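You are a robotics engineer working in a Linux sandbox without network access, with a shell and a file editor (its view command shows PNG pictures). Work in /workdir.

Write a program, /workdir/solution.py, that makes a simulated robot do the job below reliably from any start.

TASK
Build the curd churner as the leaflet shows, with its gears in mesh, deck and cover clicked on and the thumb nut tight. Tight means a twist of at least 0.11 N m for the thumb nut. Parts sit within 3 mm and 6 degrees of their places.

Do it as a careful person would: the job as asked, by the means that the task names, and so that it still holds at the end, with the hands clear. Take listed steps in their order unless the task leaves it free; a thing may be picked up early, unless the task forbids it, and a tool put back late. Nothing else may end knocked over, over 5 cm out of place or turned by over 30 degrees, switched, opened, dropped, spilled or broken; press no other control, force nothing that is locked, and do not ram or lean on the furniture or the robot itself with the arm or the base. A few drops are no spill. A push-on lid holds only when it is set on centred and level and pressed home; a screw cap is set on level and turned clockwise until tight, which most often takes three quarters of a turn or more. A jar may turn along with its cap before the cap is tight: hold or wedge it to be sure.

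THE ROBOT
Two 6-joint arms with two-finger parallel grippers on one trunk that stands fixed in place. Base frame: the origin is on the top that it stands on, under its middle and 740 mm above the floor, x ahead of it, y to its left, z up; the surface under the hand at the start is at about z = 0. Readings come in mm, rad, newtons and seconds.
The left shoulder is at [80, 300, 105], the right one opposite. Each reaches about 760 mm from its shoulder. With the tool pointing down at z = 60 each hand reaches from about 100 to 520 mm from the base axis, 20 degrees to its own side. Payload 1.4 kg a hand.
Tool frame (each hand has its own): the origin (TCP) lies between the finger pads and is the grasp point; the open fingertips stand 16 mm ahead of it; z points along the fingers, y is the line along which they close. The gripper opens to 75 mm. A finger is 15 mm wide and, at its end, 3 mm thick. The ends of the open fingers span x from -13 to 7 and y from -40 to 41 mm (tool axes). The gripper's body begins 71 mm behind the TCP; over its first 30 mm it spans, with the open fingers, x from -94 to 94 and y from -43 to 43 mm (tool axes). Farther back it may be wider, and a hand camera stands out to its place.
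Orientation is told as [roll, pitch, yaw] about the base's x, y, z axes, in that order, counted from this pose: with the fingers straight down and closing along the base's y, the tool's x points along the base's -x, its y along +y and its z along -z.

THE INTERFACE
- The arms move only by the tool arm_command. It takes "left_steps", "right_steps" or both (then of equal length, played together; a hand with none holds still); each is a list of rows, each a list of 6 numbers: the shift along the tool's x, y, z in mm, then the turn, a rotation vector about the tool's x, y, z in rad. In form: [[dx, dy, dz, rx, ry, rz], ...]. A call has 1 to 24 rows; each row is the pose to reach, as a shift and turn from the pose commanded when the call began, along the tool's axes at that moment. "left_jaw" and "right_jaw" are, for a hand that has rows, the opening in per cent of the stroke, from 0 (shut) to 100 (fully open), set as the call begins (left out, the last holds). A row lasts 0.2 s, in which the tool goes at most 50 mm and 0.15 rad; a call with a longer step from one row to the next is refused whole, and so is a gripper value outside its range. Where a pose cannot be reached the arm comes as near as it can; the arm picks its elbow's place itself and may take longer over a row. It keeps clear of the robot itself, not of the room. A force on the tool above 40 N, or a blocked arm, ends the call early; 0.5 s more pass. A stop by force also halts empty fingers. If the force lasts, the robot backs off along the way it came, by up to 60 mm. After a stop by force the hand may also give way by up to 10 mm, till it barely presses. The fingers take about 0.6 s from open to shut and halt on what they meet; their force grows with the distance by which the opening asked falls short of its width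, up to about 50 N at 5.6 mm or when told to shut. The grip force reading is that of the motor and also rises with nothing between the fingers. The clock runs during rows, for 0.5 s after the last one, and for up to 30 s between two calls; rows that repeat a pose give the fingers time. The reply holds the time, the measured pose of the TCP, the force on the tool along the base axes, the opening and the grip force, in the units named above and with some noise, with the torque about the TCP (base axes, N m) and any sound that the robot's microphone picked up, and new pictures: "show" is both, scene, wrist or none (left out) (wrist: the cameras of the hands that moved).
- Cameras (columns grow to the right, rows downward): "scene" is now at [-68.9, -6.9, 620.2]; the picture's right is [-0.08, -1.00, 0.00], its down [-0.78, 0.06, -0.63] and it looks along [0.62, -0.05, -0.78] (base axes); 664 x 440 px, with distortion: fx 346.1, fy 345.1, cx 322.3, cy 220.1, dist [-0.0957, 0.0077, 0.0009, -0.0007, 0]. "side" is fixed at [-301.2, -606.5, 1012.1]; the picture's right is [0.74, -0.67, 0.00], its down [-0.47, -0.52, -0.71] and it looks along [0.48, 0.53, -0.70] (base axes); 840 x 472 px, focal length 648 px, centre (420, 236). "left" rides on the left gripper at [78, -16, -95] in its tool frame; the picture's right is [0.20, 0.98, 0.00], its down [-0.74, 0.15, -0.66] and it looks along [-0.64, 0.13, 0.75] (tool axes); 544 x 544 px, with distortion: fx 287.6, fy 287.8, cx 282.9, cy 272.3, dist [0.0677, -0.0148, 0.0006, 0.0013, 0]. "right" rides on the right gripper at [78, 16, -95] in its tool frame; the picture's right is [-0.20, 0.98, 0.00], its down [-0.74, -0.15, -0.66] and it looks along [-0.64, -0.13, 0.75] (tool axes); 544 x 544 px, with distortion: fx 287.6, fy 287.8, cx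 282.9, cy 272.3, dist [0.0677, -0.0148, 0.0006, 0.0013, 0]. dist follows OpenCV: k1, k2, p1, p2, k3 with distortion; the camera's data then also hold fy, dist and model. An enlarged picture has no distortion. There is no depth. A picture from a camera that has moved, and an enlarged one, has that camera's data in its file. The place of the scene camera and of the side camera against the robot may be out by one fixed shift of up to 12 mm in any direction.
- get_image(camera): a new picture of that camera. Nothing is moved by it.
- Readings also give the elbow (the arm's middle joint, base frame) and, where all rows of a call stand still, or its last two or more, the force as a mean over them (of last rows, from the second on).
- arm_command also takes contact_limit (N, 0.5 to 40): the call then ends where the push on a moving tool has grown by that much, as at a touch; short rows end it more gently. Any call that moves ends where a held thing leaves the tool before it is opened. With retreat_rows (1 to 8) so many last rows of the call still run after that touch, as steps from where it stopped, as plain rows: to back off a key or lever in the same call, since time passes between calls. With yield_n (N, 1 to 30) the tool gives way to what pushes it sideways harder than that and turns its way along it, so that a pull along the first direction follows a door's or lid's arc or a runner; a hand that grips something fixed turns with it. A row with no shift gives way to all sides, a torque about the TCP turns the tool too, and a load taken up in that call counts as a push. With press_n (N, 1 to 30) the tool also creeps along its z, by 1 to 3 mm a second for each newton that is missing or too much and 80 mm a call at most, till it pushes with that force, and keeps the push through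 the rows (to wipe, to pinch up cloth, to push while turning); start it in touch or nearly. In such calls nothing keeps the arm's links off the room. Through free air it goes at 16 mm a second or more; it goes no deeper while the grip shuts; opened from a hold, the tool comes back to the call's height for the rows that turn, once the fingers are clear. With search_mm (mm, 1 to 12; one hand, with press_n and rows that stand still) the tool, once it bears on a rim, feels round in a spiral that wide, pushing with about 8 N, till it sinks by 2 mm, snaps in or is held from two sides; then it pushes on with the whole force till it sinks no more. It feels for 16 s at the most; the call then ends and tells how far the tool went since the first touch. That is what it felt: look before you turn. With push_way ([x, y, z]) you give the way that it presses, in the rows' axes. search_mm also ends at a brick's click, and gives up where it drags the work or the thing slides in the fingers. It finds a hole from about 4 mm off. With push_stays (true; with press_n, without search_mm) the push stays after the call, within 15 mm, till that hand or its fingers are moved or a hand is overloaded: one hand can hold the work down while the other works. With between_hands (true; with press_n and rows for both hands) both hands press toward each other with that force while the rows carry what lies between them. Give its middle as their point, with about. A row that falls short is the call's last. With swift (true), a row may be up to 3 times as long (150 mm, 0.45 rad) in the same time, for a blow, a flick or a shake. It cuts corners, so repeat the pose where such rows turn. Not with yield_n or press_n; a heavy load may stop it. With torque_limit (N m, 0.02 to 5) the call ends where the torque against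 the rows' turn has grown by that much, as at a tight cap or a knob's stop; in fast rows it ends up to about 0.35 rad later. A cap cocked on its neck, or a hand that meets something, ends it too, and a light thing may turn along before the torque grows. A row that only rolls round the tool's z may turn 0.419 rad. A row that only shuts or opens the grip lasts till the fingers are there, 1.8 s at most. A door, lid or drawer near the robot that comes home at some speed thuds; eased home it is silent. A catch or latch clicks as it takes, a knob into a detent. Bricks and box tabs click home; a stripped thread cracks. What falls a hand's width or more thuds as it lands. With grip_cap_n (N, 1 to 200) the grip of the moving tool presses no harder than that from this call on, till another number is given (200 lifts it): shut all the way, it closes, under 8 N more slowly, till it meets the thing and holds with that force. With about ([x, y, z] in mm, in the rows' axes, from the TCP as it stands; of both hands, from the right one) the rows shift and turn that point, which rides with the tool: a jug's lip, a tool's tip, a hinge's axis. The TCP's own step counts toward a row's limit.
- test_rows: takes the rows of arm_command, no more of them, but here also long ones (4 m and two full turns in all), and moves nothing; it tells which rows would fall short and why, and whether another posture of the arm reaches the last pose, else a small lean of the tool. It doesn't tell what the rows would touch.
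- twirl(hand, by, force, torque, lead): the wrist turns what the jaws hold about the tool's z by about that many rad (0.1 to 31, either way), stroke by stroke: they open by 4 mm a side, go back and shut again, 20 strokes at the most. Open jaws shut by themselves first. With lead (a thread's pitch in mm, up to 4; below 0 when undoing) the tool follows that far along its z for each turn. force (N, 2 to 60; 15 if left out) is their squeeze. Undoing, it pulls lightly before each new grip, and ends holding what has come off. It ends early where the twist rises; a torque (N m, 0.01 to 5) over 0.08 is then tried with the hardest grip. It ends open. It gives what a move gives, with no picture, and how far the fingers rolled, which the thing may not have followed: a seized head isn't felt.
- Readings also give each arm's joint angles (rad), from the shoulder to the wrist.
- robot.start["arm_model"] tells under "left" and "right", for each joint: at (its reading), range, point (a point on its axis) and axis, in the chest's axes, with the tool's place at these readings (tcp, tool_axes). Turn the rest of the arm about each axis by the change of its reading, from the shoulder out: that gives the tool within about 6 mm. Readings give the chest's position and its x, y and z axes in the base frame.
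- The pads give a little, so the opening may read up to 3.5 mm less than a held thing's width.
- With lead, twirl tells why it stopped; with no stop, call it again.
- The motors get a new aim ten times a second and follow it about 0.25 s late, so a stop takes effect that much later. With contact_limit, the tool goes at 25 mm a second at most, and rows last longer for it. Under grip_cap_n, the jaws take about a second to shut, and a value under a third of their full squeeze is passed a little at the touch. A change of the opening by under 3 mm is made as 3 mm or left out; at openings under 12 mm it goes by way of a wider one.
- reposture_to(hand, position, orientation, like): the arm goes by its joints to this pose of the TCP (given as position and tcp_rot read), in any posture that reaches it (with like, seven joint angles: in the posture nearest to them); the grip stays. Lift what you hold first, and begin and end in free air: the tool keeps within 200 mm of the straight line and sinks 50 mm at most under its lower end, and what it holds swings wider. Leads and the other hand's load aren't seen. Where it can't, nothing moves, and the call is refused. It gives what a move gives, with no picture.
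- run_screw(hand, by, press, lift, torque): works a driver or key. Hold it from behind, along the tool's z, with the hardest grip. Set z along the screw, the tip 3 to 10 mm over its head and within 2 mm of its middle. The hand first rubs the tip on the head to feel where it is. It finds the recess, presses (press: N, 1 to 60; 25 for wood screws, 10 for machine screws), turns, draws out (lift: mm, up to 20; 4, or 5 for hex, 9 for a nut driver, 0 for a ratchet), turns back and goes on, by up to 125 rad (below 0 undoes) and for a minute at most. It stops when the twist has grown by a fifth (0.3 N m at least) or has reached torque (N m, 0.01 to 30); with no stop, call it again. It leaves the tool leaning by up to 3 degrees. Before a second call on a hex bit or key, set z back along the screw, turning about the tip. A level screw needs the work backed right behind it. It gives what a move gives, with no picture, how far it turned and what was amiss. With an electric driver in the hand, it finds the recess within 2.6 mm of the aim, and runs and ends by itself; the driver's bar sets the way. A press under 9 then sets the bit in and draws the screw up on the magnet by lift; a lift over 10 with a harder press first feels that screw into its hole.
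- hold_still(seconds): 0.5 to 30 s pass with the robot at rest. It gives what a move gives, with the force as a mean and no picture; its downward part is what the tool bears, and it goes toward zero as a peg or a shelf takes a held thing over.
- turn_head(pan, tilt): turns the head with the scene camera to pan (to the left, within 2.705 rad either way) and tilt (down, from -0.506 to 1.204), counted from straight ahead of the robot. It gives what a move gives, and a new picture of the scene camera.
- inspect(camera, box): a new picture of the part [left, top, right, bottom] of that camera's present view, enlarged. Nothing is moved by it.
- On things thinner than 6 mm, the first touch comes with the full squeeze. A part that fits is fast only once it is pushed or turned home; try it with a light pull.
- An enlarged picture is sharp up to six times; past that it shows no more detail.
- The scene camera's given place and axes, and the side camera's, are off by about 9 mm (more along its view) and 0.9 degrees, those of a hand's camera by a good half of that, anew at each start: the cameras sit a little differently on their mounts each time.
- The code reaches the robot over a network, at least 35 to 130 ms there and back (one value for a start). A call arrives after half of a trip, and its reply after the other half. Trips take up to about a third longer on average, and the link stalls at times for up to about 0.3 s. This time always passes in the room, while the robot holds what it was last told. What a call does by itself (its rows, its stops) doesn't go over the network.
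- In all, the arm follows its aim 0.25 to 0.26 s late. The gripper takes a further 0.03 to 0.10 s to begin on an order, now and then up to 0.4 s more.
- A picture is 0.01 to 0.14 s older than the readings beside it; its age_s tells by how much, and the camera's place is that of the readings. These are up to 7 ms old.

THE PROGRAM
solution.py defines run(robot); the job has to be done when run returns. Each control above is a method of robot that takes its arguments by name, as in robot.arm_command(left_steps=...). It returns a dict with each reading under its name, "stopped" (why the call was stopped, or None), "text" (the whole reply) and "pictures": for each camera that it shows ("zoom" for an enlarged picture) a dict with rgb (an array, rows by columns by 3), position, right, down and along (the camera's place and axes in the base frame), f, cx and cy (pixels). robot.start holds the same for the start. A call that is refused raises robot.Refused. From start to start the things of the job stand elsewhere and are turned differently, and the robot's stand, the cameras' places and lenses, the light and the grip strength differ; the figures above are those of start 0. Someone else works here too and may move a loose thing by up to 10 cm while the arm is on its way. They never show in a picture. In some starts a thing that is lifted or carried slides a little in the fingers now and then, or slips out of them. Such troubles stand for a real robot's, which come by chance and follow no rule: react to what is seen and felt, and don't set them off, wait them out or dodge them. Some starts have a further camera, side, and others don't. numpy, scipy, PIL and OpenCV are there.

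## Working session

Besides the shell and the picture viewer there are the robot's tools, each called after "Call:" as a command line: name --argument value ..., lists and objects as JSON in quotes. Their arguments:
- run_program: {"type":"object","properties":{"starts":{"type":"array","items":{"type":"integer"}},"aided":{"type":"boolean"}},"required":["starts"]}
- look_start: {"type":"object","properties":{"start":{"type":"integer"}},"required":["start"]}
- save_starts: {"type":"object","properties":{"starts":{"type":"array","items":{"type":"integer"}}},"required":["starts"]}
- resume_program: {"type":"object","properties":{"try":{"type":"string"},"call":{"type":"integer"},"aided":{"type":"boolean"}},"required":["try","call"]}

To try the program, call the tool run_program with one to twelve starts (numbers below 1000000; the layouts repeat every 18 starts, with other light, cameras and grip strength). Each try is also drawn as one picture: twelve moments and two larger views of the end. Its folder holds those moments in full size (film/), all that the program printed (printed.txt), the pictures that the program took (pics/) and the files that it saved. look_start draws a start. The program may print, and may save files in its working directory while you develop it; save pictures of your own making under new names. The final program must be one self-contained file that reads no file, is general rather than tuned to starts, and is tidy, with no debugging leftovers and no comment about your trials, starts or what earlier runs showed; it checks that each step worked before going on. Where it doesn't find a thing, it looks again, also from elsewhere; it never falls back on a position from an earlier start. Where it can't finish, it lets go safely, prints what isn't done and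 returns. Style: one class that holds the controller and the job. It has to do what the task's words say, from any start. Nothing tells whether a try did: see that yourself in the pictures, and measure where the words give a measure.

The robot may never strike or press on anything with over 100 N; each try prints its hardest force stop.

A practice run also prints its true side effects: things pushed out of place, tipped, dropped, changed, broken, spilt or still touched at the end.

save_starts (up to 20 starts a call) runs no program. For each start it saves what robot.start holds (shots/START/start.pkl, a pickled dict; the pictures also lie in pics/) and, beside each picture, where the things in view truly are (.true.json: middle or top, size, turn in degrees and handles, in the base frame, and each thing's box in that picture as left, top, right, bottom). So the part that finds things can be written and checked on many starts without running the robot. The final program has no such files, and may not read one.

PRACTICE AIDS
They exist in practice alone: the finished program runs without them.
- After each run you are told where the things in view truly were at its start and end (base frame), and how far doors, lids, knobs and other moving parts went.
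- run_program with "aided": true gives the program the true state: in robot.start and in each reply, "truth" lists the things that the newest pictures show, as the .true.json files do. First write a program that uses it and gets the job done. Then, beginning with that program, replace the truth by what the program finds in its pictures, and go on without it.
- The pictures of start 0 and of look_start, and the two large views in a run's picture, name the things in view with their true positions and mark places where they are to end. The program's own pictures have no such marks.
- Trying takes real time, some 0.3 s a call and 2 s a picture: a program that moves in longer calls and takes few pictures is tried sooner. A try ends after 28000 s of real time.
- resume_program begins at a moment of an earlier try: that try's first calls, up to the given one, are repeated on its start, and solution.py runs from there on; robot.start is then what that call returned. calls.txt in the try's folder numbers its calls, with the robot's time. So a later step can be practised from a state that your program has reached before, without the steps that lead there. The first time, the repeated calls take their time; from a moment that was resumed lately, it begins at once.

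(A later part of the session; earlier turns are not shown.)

View /workdir/v/a.png

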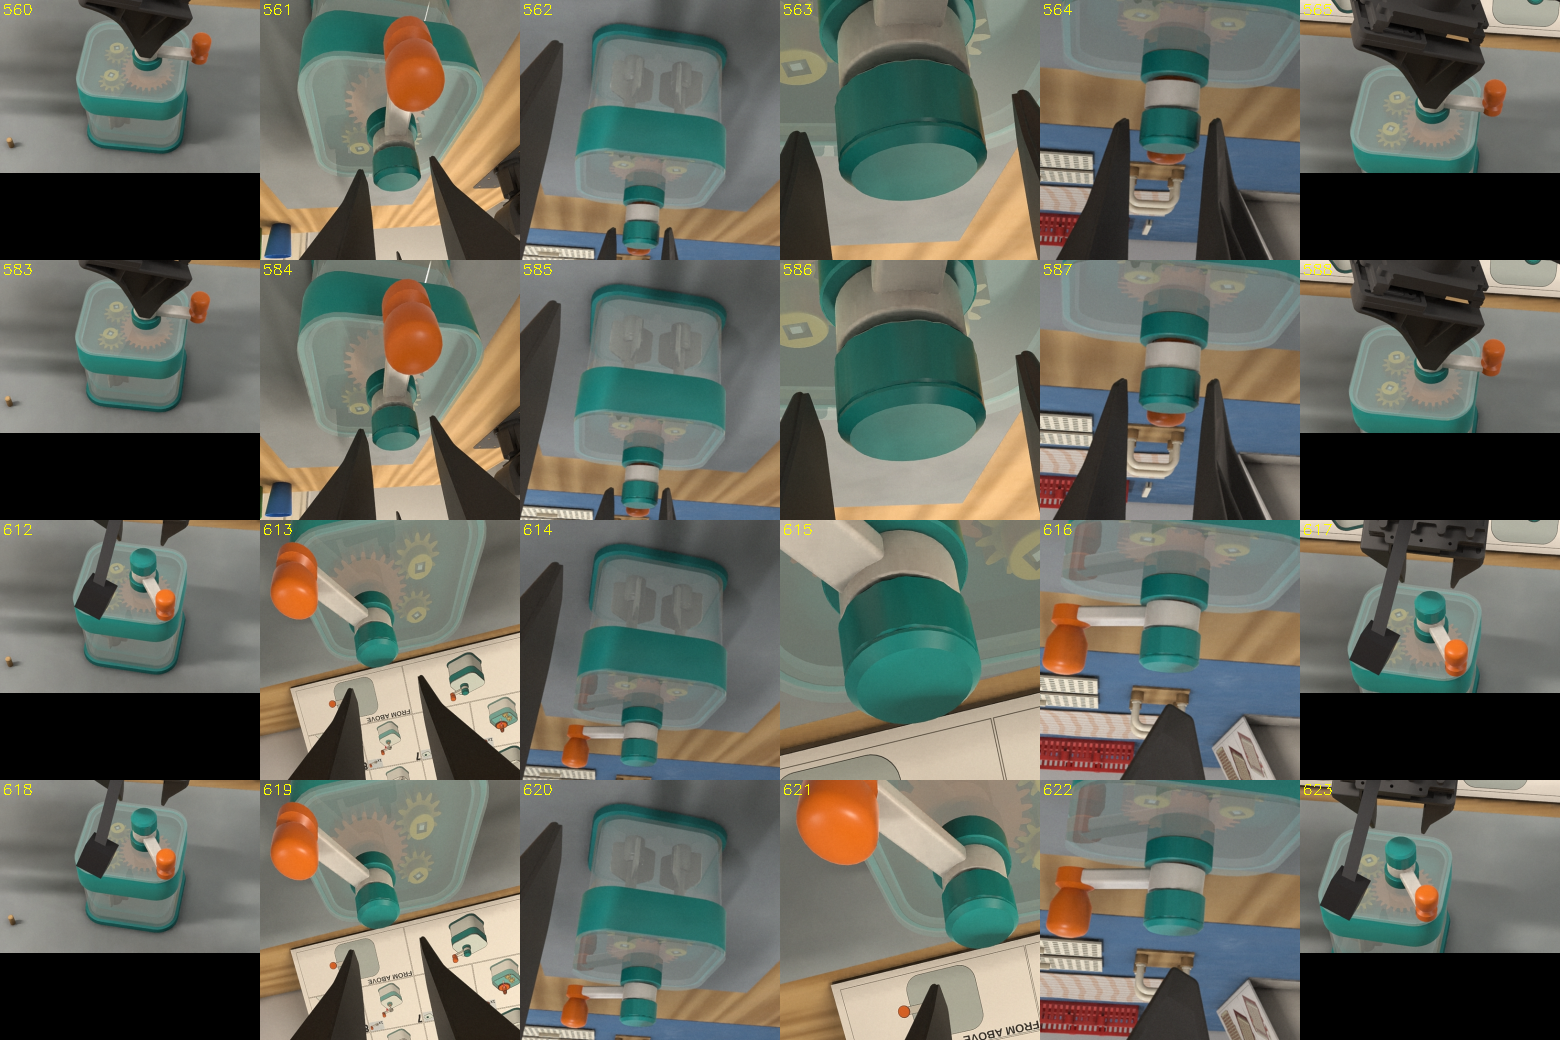

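```bash
cd /workdir && cat shapes.py && cat harness.py && cat ed.py
```

```text
from kin import *

BOARD_TOP = 9.0
PINS = [(-20.2, 18.0), (-20.2, -18.0)]
POST = (14.0, 0.0)
PEGS = [(-205.1, -85.2), (-130.2, -85.2)]
TIP = 15.4
FINGER = np.array([(-55, 7, -66, 3, 23), (-43.3, 6.97, -56.3, 2.52, 20.14), (-27, 6.9, -42.3, 1.64, 13.33),
                   (-12.2, 6.68, -28.9, 0.73, 7.3), (-3.3, 6.39, -21, 0.18, 5.89), (3.6, 6.44, -15.3, 0, 4.62),
                   (13.9, 6.32, -6, 0, 2.87), (15.3, 6.04, -4.2, 0, 2.41)])


def slab(x0, x1, half, heights):
    return [np.array([[x1, half, z], [x0, half, z], [x0, -half, z], [x1, -half, z]], float) for z in heights]


def square(profile):
    return lathe([(half * 2 ** 0.5, z) for half, z in profile], n=4, phase=np.pi / 4)


def block(half, low, high, corner=None, at=(0, 0), wall=0.0):
    """An upright prism that the hands keep clear of; a round one unless a corner radius is given."""
    half = np.ones(2) * half
    return [*at, *half, half.min() if corner is None else corner, low, high, wall]


def kind(name, shape, blocks, **traits):
    """What is known of a kind of thing. Angles are in degrees.

    colour, patch, mark: its colour, how large a patch of it may look (mm2), and the middle of that patch;
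    sure: what share of its edges a picture has to bear out for it to count as found;
    looks: in how many turns it is sought standing, and after what turn it looks the same;
    tilts, lying, fallen: how it may lean on the board's edge, how it may lie, and how else after a fall;
    aliases: poses that are easily mistaken for its own; drop: from what tilt it rights itself when let go;
    grips, rough: where it may be held, as x, width, lowest and highest z; the rough ones only to turn it over."""
    usual = dict(name=name, shape=shape, blocks=np.array(blocks), hull=shape.points, sure=0.55, tilts=(), lying=(),
                 fallen=(), aliases=(), drop=0, grips=(), rough=())
    return Record(**{**usual, **traits})


def tipped(axis, *angles):
    return [turn(axis * np.radians(angle)) for angle in angles]


def beater_blades():
    side = np.array([(2, 4.6), (13, 4.6), (15.1, 5.5), (16, 7.6), (16, 28.2), (15.6, 29.2), (14.7, 30.1), (2, 36.3)])
    faces = [np.c_[side[:, 0], np.full(len(side), y), side[:, 1]] for y in (1, -1)]
    return [[face @ turn(Z * quarter * np.pi / 2).T for face in faces] for quarter in range(4)]


def obstacle(*blocks):
    return Record(blocks=np.array(blocks), shape=None)


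BOARD = kind('board', mesh([slab(-380, 380, 150, (-BOARD_TOP, 0))]),
             [block((380, 150), -50, 0, 0), block(2000, -50, -BOARD_TOP, 0)])
PEG = kind('peg', mesh([lathe([(3, 0), (3, 14)], n=16)]), [block(3, 0, 14)])
BACKDROP = obstacle(block((400, 50), 0, 350, 0, (0, 50)))
STOCK = obstacle(*(block(200, -BOARD_TOP, 90, 0, (600 * side, 370)) for side in (1, -1)))
UNKNOWN = obstacle(block((380, 180), 0, 135, 0))
JAR = kind('jar',
           mesh([[rounded(53.5, 49.4, 23.3, z) for z in (0, 6.2)]]
                + [lathe([(2.9, 8), (2.9, 19.9), (1.8, 21.5)], n=16, at=pin) for pin in PINS],
                [[rounded(49.9, 45.8, 19.7, 6.25)], [rounded(51, 47, 21, 70.2)], [rounded(48.6, 44.6, 18.6, 70.2)]]),
           [block((53.5, 49.4), 0, 8, 23), block((51, 47), 0, 70, 21, wall=2.4)],
           colour='teal', patch=(600, 4e4), mark=(0, 0, 6), sure=0.5, looks=(48, 360))
BEATER = kind('beater',
              mesh([lathe([(7.55, 0), (7.55, 17.6), (5, 18.6)], n=24), lathe([(4.1, 18.6), (4.1, 67)], n=24),
                    square([(2.85, 67), (2.85, 81.5), (1.36, 84)]), *beater_blades()]),
              [block(7.55, 0, 18), block((16, 1), 4.6, 33), block((1, 16), 4.6, 33), block(4.1, 0, 84)],
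              colour='white', patch=(130, 4500), mark=(0, 0, 28), looks=(6, 90), grips=[(0, 8.2, 42, 67)],
              rough=[(0, 8.2, 56, 68), (0, 24.5, 8, 28), (0, 32, 8, 28)],
              lying=[turn(Y * np.pi / 2) @ roll for roll in tipped(Z, 0, 45)])
DECK = kind('deck',
            mesh([[rounded(53.9 - inset, 49.9 - inset, 23.8 - inset, z)
                   for inset, z in ((0, 0), (0, 30.15), (2.8, 30.15), (2.8, 10.5))],
                  lathe([(3.9, 10.5), (3.9, 56), (2.95, 56.8), (2.95, 66)], n=24, at=POST),
                  *([ring(4.3, 10.5, at=pin)] for pin in PINS)]),
            [block((54, 50), 0, 10.6, 24), block((54, 50), 0, 30.3, 24, wall=2.7), block(4, 0, 66.5, at=POST)],
            colour='teal', patch=(3000, 4e4), mark=(0, 0, 15), looks=(48, 360), grips=[(POST[0], 7.9, 30, 57)],
            drop=45)
SMALL_GEAR = kind('small gear',
                  mesh([[teeth(12, [(9.8, 1.58), (12, 1.4), (14, 0.54)], z) for z in (0, 8)],
                        lathe([(7.5, 8), (7.5, 17)]), square([(3.05, 17)])]),
                  [block(14, 0, 8), block(7.5, 0, 17)], colour='yellow', patch=(80, 3200),
                  mark=(0, 0, 8), looks=(9, 90), tilts=(20, 36), grips=[(0, 15, 11, 17)],
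                  rough=[(0, 27.5, 0, 8)], fallen=tipped(Y, 90, 126, 180), drop=45,
                  aliases=[frame(axes=axes) for axes in tipped(Z, -30, 30)])
BIG_GEAR = kind('big gear',
                mesh([[teeth(26, [(23.8, 1.59), (26, 1.39), (28, 0.53)], z) for z in (0, 8)],
                      lathe([(8.9, 8), (8.9, 34.45)]), lathe([(7.7, 34.45), (7.7, 45.2)], n=6, phase=np.pi / 6),
                      [ring(4.15, 45.2)]]),
                [block(28, 0, 8), block(9, 0, 45.3)], colour='orange', patch=(700, 9000),
                mark=(0, 0, 10), looks=(10, 1800 / 26), tilts=(11, 19), grips=[(0, 18, 16, 34)],
                rough=[(0, 55.5, 0, 8)], fallen=tipped(Y, 119, 180), drop=45,
                aliases=[spin(Z * teeth * np.pi / 13) for teeth in range(-6, 7) if teeth])
COVER = kind('cover',
             mesh([lathe([(14.5, 7.6), (14.5, 18), (9.55, 18), (9.55, 7.6)], at=POST)],
                  [[rounded(54.2, 50.2, 24.1, z) for z in (4.4, 7.6)]]),
             [block((54, 50), 0, 7.6, 24), block(14.5, 0, 18, at=POST)], colour='teal', patch=(250, 4e4),
             hull=np.r_[rounded(51, 47, 21, 0), rounded(54, 50, 24, 7.6), ring(14.5, 18, at=POST)],
             mark=(*POST, 14), sure=0.43, looks=(48, 360), grips=[(POST[0], 29, 9.3, 18)], drop=45)
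CRANK = kind('crank',
             mesh([lathe([(12, 0), (12, 10.8)]), [ring(7.94, 10.8, 6, phase=np.pi / 6)], slab(10, 48, 5.9, (0, 5.8)),
                   lathe([(9, 0), (9, 6.9), (6.4, 9.3), (6.6, 11.3), (9.3, 15.4), (9.3, 26.2), (8.3, 28.1),
                          (5.9, 28.9)], at=(52.1, 0))]),
             [block(12, 0, 10.8), block((26, 6), 0, 5.8, 0, (26, 0)), block(9.3, 0, 29, at=(52.1, 0))],
             colour='orange', patch=(150, 2200), mark=(52.1, 0, 16), looks=(48, 360), tilts=(12,),
             lying=tipped(X, 90, -90), fallen=[turn(X * np.pi) @ turn(Y * 0.31)],
             grips=[(0, 24, 1.5, 10.8), (52.1, 18.6, 13, 27)], drop=30)
NUT = kind('thumb nut', mesh([lathe([(13, 0), (13, 12.6), (11, 14.6)]), [ring(4.3, 0)[::-1]]]), [block(13, 0, 14.6)],
           colour='teal', patch=(250, 2600), mark=(0, 0, 8), sure=0.5, looks=(1, 0), tilts=(20, 36),
           lying=tipped(Y, 90), aliases=[spin(X * np.pi, Z * 7.3)], grips=[(0, 26, 3, 13)], drop=45)


def fingers(opening, rows=FINGER[1:]):
    """The two fingers in the tool's frame."""
    rings = [np.array([[near, opening / 2 + inner, z], [near, opening / 2 + outer, z],
                       [far, opening / 2 + outer, z], [far, opening / 2 + inner, z]])
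             for z, near, far, inner, outer in rows]
    return mesh([rings, [(corners * [1, -1, 1])[::-1] for corners in rings]], crease=-2)


def tube(start, end, radius):
    """A round rod between two points."""
    along = unit(end - start)
    across = unit(np.cross(along, X if abs(along[0]) < 0.9 else Y))
    pose = frame(start, np.c_[across, np.cross(along, across), along])
    return [carry(pose, points) for points in lathe([(radius, 0), (radius, np.linalg.norm(end - start))], n=10)]


HOUSING = mesh([slab(-94, 15, 48, (-90, -54)), tube(np.array([-44, 0, -200.0]), np.array([-44, 0, -90.0]), 42)])
BRACKET = mesh([slab(0, 60, 22, (-135, -100)), slab(58, 98, 36, (-120, -76))])


def limbs(arm):
    """An arm's links, roughly, in the base frame."""
    tool, points, _ = chain(arm, arm.joints)
    stations = [points[0] * [1, 1, 0], points[0] + 75 * Z, *points[1:4], carry(tool, arm.wrist)]
    return mesh([tube(start - 25 * unit(end - start), end + 25 * unit(end - start), 48)
                 for start, end in zip(stations, stations[1:])])
# dev harness: logging, overlays, state snapshots
import time,pickle,traceback
from job import *
from geo import draw
cv2.setNumThreads(1)
np.set_printoptions(precision=1,suppress=True,linewidth=200)
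class Spy:
    def __init__(s,robot): s.rb=robot; s.start=robot.start; s.Refused=robot.Refused; s.n=0
    def __getattr__(s,name):
        f=getattr(s.rb,name)
        def g(**k):
            s.n+=1; return f(**k)
        return g
def fmt(a):
    if isinstance(a,(float,np.floating)): return '%.2f'%a
    if isinstance(a,(np.ndarray,list,tuple)) and np.asarray(a).dtype.kind in 'fiub': return '['+' '.join('%.1f'%x for x in np.ravel(a))+']'
    return str(a)
import shapes,glob,os
KINDS={k:v for k,v in vars(shapes).items() if isinstance(v,Record)}
RECORD=False; QUOTA=3
class P(pickle.Pickler):
    def persistent_id(s,o):
        if isinstance(o,Spy): return 'robot'
        if isinstance(o,Record):
            for k,v in KINDS.items():
                if v is o: return k
class Dev(Churner):
    def snap(s):
        d=dict(vars(s)); d['lenses']={k:dict(v,rgb=np.zeros((*v['rgb'].shape[:2],0),np.uint8)) for k,v in s.lenses.items()}; d['reply']={k:v for k,v in s.reply.items() if k!='pictures'}
        P(open('state%04d.pkl'%s.robot.n,'wb')).dump(d); s.note('SNAP')
    def record(s,arms,views,thing,parts,held,blinds):
        pk=lambda v:Record(png=cv2.imencode('.png',np.asarray(v.rgb).astype(np.uint8))[1],f=v.f,centre=v.centre,pose=v.rig.pose)
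        nm=lambda b:(b.kind.name if hasattr(b,'kind') else b.shape,b.pose)
        if RECORD: P(open('r%03d.pkl'%(s.k+1),'wb')).dump(Record(arms=[Record(**{**vars(a),'held':None}) for a in arms],views=[pk(v) for v in views],thing=thing and nm(thing),parts=[nm(p) for p in parts],held=[nm(p) for p in held],blinds=[nm(b) for b in blinds]))
    def truth(s,name):
        r=s.robot.get_image(camera='scene'); return ' '.join('%s %d,%d,%d y%d t%d'%(name,*t['centre'],t['yaw'],t['tilt']) for t in r.get('truth',[]) if name in t['name'])
    k=0
    def quota(s,step):
        step.n=getattr(step,'n',0)+1
        if step.n>=QUOTA: raise ZeroDivisionError('quota')
    def trace(s): return traceback.format_exc()[-600:]
    def note(s,*a): open('log.txt','a').write('#%d t%.0f '%(s.robot.n,s.reply['t'])+' '.join(fmt(x) for x in a)+'\n')
    def show(s,views,bodies,tag,info,blinds=()):
        s.k+=1; o=[]; ims=[]
        for v in views:
            v.rgb=np.asarray(v.rgb).astype(np.uint8); o.append(','.join('%.0f/%d'%tuple(np.array(agreement(v,b,blinds))*[100,1]) for b in bodies)); im=draw(v,bodies,blinds,sp=5)
            ims.append(np.pad(im,((0,max(0,544-im.shape[0])),(0,0),(0,0)))[:544])
        cv2.imwrite('o%03d_%s.jpg'%(s.k,tag),np.hstack(ims),[1,92]); s.note('o%03d'%s.k,tag,bodies[0].kind.name,*o,info)
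def go(robot,body=lambda s:s.build(),run=None,call=None):
    spy=Spy(robot); t=time.time()
    if run is None: s=Dev(spy)
    else:
        u=pickle.Unpickler(open(glob.glob('/workdir/runs/%s*/state%04d.pkl'%(run,call))[0],'rb')); u.persistent_load=lambda k:spy if k=='robot' else KINDS[k]
        s=Dev.__new__(Dev); s.refuted=[]; vars(s).update(u.load()); spy.n=call
    try: body(s)
    except Exception: s.note(traceback.format_exc()[-700:]); print(traceback.format_exc()[-150:])
    print('calls',s.robot.n,'real %.0f'%(time.time()-t))
def renew(s):
    old=s.steps; s.steps=[Record(**{**vars(n),'part':o.part}) for n,o in zip(leaflet(),s.steps)]
    for t in s.things(): t.shape=t.kind.shape
def stray(s,deg=10):
    step=s.step_of(CRANK); arm=min(s.arms,key=lambda a:a.watching); s.check_seat(arm,step); s.note('crank0',np.degrees(yaw_of(step.seat)))
    grips=grips_of(step.part,True); grips.costs[grips.pinches[:,0]==0]=np.inf
    goal=frame(step.place,turn(Z*np.radians(deg)))
    plan=s.best_carry(step.part,grips,s.jar.pose@goal[None],np.zeros(1),20,None); arm=plan.arm
    s.watch(s.other(arm)); s.travel(arm,above(plan.tool,step.part),plan.width+16); s.check_seat(arm,step)
    s.glide(arm,step.part.pose@plan.grip); s.jaws(arm,0); step.seat=goal
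    s.glide(arm,s.jar.pose@goal@plan.grip,1.5,free=False); s.release(arm,step.part,plan.width+8)
    step.seat=frame(step.place); s.place_jar(s.jar.pose)
def strayed(s):
    s.point_crank=lambda:(stray(s),Churner.point_crank(s)); s.snap0=s.snap
    def snap():
        a,b,c=(vars(s).pop(k) for k in('point_crank','snap0','snap')); s.snap(); s.point_crank,s.snap0,s.snap=a,b,c
    s.snap=snap; s.build()
def edit(fn,*pairs):
    s=open('/workdir/'+fn).read()
    for a,b in zip(pairs[::2],pairs[1::2]):
        assert s.count(a)==1,(fn,a,s.count(a)); s=s.replace(a,b)
    open('/workdir/'+fn,'w').write(s)
```

```bash
cd /workdir && cat sim.py && cat au.py && cat dev_solution.py && cat build.py
```

```text
# logic test: exact kinematics with dead band, vision stubbed
import sys,time,pickle,re
from harness import *
from fake import lay
LAY=pickle.load(open('/workdir/lay.pkl','rb'))
BY={v.name:v for v in KINDS.values() if hasattr(v,'name')}
class Ref(Exception): pass
class Bot:
    Refused=Ref
    def __init__(s,k):
        s.start=pickle.load(open(lay(k)+'/start.pkl','rb')); s.t=0; s.n=0; s.extra=''; s.stop=None; s.tq=0.1
        s.arm={h:new_arm(s.start,h) for h in('left','right')}; s.cmd={h:read_pose(s.start,h) for h in s.arm}
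        s.q={h:joints_for(s.arm[h],s.cmd[h]) for h in s.arm}; s.op={h:75 for h in s.arm}; s.width=0; s.trace=lambda h,q:None
    def reply(s):
        r=dict(t=s.t,text=s.extra,stopped=s.stop); s.extra=''; s.stop=None; s.n+=1
        for h,a in s.arm.items():
            T=chain(a,s.q[h])[0]; r[h+'_position']=T[:3,3]; r[h+'_tcp_rot']=Rotation.from_matrix(T[:3,:3]@DOWN).as_euler('xyz'); r[h+'_opening']=s.op[h]; r[h+'_wrist_torque']=[0,0,s.tq]
        return r
    def go(s,h,T):
        q=joints_for(s.arm[h],T); assert np.isfinite(q).all(); q=s.q[h]+wrapped(q-s.q[h]); s.q[h]=np.clip(s.q[h],q-STICTION,q+STICTION); s.trace(h,s.q[h])
    def reposture_to(s,hand,position,orientation):
        s.cmd[hand]=frame(position,Rotation.from_euler('xyz',orientation).as_matrix()@DOWN); s.go(hand,s.cmd[hand]); s.t+=1; return s.reply()
    def arm_command(s,**k):
        for h in s.arm:
            if h+'_steps' in k:
                rows=np.array(k[h+'_steps']); assert 1<=len(rows)<=24; last=np.eye(4); m=3 if k.get('swift') else 1
                if h+'_jaw' in k: s.op[h]=k[h+'_jaw']*.75 or s.width-1.5
                for r in rows:
                    P=frame(r[:3],turn(r[3:])); d=offset(P,last); last=P
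                    if np.linalg.norm(d[:3])>50*m or np.linalg.norm(d[3:])>.15*m: raise Ref('long row')
                    s.go(h,s.cmd[h]@P)
                s.cmd[h]=s.cmd[h]@last; s.t+=.2*len(rows)+.6
        return s.reply()
class Sim(Churner):
    verbose=False
    def note(s,*a):
        if a[0] in('STEP','SETDOWN','TROUBLE') or s.verbose: s.log.append('t%.0f '%s.robot.t+' '.join(fmt(x) for x in a))
    def snap(s): pass
    def quota(s,step): pass
    def show(s,*a): pass
    def setup(s,k,things=None):
        s.log=[]; B,L=LAY[k]; s.board=body(BOARD,B); s.pegs=[body(PEG,B@frame((*p,0))) for p in PEGS]
        s.place_jar(L[0][1]); s.loose=[body(BY[n],p) for n,p in L[1:]]
        for arm in s.arms:
            s.reposture(arm,joints_for(arm,pointing([-20,600*arm.side,230],1.83*arm.side,0.45)))
        s.phase=''; s.worst={}
    def look(s,arms,thing,parts=(),reach=8): s.robot.t+=2.5
    def check_grip(s,arm): s.robot.t+=1
    def check_seat(s,arm,step): s.robot.t+=5; return 0
    def take_stock(s,step=None):
        for t in s.loose:
            if .1<tilt_of(t.pose)<=np.radians(t.kind.drop)+.02 and not any(t is a.held for a in s.arms) and t is s.dropped: t.pose=levelled(t.pose,BOARD_TOP)
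        for arm in s.arms: s.park(arm)
        s.robot.t+=10
    dropped=None
    def set_down(s,arm): s.dropped=arm.held; Churner.set_down(s,arm)
    def plan(s,*a,**k):
        t=time.time(); p=Churner.plan(s,*a,**k); s.robot.width=p.width; s.cpu+=time.time()-t; return p
    cpu=0
    def press(s,arm,force,point): s.robot.extra='heard: snap'*(force>10); s.drive(arm,[joints_for(arm,arm.ordered)]*10)
    def enter(s,arm,step,gate):
        Churner.enter(s,arm,step,gate)
        if gate is step.gates[-1] or step.kind is BEATER: s.glide(arm,s.offered(arm,step,0))
    def wind(s,arm,tool,centre,angles,**o):
        n=s.steps[-1]; s.robot.tq=0.5 if n.seat[2,3]<=120.401 else .1
        s.robot.width=26.1
        tools=np.array([spin(-Z*angle,centre)@tool for angle in angles]); path=readings_for(arm,tools[:max(1,np.isfinite(strain(arm,tools)).cumprod().sum())],arm.joints)
        return s.follow(arm,path,False,**o),s.robot.tq
if __name__=='__main__':
  for k in ([int(a) for a in sys.argv[1:]] or range(18)):
    s=Sim(Bot(k)); s.setup(k); t=time.time()
    try: s.build()
    except Exception: print(traceback.format_exc()[-900:])
    seq=[l.split(' ',1)[1] for l in s.log]; seq=[re.sub(r'\.00|(?<=\.\d)\d','',x) for x in seq]
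    print(k,'t%.0f calls %d cpu %.0f/%.0f'%(s.robot.t,s.robot.n,s.cpu,time.time()-t),' | '.join(x.replace('STEP ','').replace('True ','').replace('left','L').replace('right','R') for x in seq),flush=True)
# collision audit of the logic sim, optionally with things moved at random
from sim import *
class Au(Sim):
    def start_audit(s):
        s.ev={}; s.robot.trace=s.trace; s.ctx='-'; s.cur=None
    def trace(s,h,q):
        a=s.arms[h=='right']; T=true_tool(a,q)[None]; op=s.robot.op[h]; ev={}
        if s.ctx=='travel':
            th=s.obstacles(a.held)+[s.board]; ev['hand']=clearance(T,hand_balls(a,op),th)[0]
            if a.held and s.mid: k=skin(a.held.kind); ev['load']=gaps(carry(T[0]@a.grip,k),th).min()
        t,p,_=chain(a,q); st=[*p[2:4],carry(t,a.wrist)]; L=np.concatenate([np.linspace(u,v,8) for u,v in zip(st,st[1:])])
        ev['link']=gaps(L,s.obstacles(a.held)).min()-45-8; ev['self']=self_gap(a,q[None],op)[0]
        o=s.other(a); to,po,_=chain(o,s.robot.q[o.hand]); so=[*po[1:4],carry(to,o.wrist)]; Lo=np.concatenate([np.linspace(u,v,8) for u,v in zip(so,so[1:])])
        A=np.r_[np.c_[L,np.full(len(L),45)],np.c_[carry(t,hand_balls(a,op)[:,:3]),hand_balls(a,op)[:,3]]]; B=np.r_[np.c_[Lo,np.full(len(Lo),45)],np.c_[carry(to,hand_balls(o,75)[:,:3]),hand_balls(o,75)[:,3]]]
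        ev['arms']=(np.linalg.norm(A[:,None,:3]-B[:,:3],axis=2)-A[:,None,3]-B[:,3]).min()-15
        for k,v in ev.items():
            if v<s.ev.get(k,(99,))[0]: s.ev[k]=(v,s.cur,h[0],s.ctx+(' mid%d %s op%.0f %s'%(s.mid,fmt(T[0,:3,3]),op,getattr(min(th,key=lambda x:clearance(T,hand_balls(a,op),[x])[0]).kind,'name','')) if k=='hand' else ''))
    mid=False
    def travel(s,*a,**k): s.ctx='travel'; Sim.travel(s,*a,**k); s.ctx='-'
    def swing(s,*a,**k): s.mid=True; Sim.swing(s,*a,**k); s.mid=False
    def carry_out(s,step): s.cur=step.kind.name; Sim.carry_out(s,step)
    def note(s,*a):
        if a[0] in('STEP','SETDOWN','TROUBLE','ROUTE'): s.log.append(a)
def move(s,rng):
    for t in s.loose+[s.jar]:
        if rng.random()<(.5 if t is not s.jar else .2) and tilt_of(t.pose)<.05:
            for _ in range(50):
                an=rng.uniform(0,7); p=frame(rng.uniform(40,100)*np.array([np.cos(an),np.sin(an),0]))@t.pose; pts=carry(p,skin(t.kind))
                if gaps(pts,s.obstacles(t)).min()>20 and np.ptp(ground(s.board,pts))==0 and pts[:,0].min()>150:
                    t.pose=levelled(p,ground(s.board,pts[0])); break
if __name__=='__main__':
  import io,contextlib
  for k in map(int,sys.argv[1:]):
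    s=Au(Bot(k%18)); s.setup(k%18); s.start_audit()
    if k>=18: move(s,np.random.default_rng(k))
    o=io.StringIO()
    try:
        with contextlib.redirect_stdout(o): s.build()
    except Exception: print(traceback.format_exc()[-500:])
    print(k,'t%.0f'%s.robot.t,'OK' if 'is built' in o.getvalue() else o.getvalue()[-120:],' '.join('%s%s:%.0f'%(a[1][:3],a[2][0].upper(),a[4]) if a[0]=='STEP' else '%s(%s)'%(a[0],fmt(a[1])[:40]) for a in s.log if a[0]!='SETDOWN' and not(a[0]=='STEP' and a[3] and a[4]<10)),'|',' '.join('%s %.0f %s %s %s;'%(n,*v) for n,v in s.ev.items() if v[0]<6),flush=True)
import sys; sys.path.insert(0,'/workdir')
from harness import *
def run(robot): go(robot)
import re,sys
HEAD='''"""Builds the curd churner.

The parts are known as meshes, whose edges are fitted to the pictures. The same fits tell how each arm differs from
its readings. Each part is taken with a planned grip, measured in the hand, lined up over the jar by sight and led in
by feel; a click, the depth that it reaches and a last look tell that it sits.
"""
from itertools import product
from types import SimpleNamespace as Record

import cv2
import numpy as np
from scipy.spatial.transform import Rotation
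'''
PARTS=[('vis.py','Poses, meshes, and fitting their edges to pictures'),('kin.py','The arms, and the errors of their readings'),
       ('shapes.py','The things of the job; sizes are in mm'),('find.py','Finding things in pictures'),
       ('plan.py','Grips, and room for the hands'),('job.py','The job')]
out=HEAD
for fn,title in PARTS:
    s=open(fn).read()
    s=s.replace("            if self.board is None:  # dev\n                self.get_ready()\n","            self.get_ready()\n")
    s=''.join(l for l in s.splitlines(True) if not l.rstrip().endswith('# dev') and not re.match(r'(from \S+ )?import ',l))
    out+='\n\n# '+title+'\n\n'+s.strip('\n')+'\n'
out+='''

def run(robot):
    cv2.setNumThreads(1)
    Churner(robot).build()
'''
out=re.sub(r'(\n# [^\n]*\n\n)(def |class )',r'\1\n\2',out)
open(sys.argv[1] if len(sys.argv)>1 else 'final.py','w').write(out)
for i,l in enumerate(out.split('\n'),1):
    if len(l)>120: print(i,len(l),l.strip()[:70])
names=set(re.findall(r'^\s*def (\w+)',out,re.M))|set(re.findall(r'^([A-Z_]+) =',out,re.M))
print('unused',[n for n in names if len(re.findall(r'\b%s\b'%n,out))<2 and n not in('run','__init__')],'lines',out.count('\n'))
```

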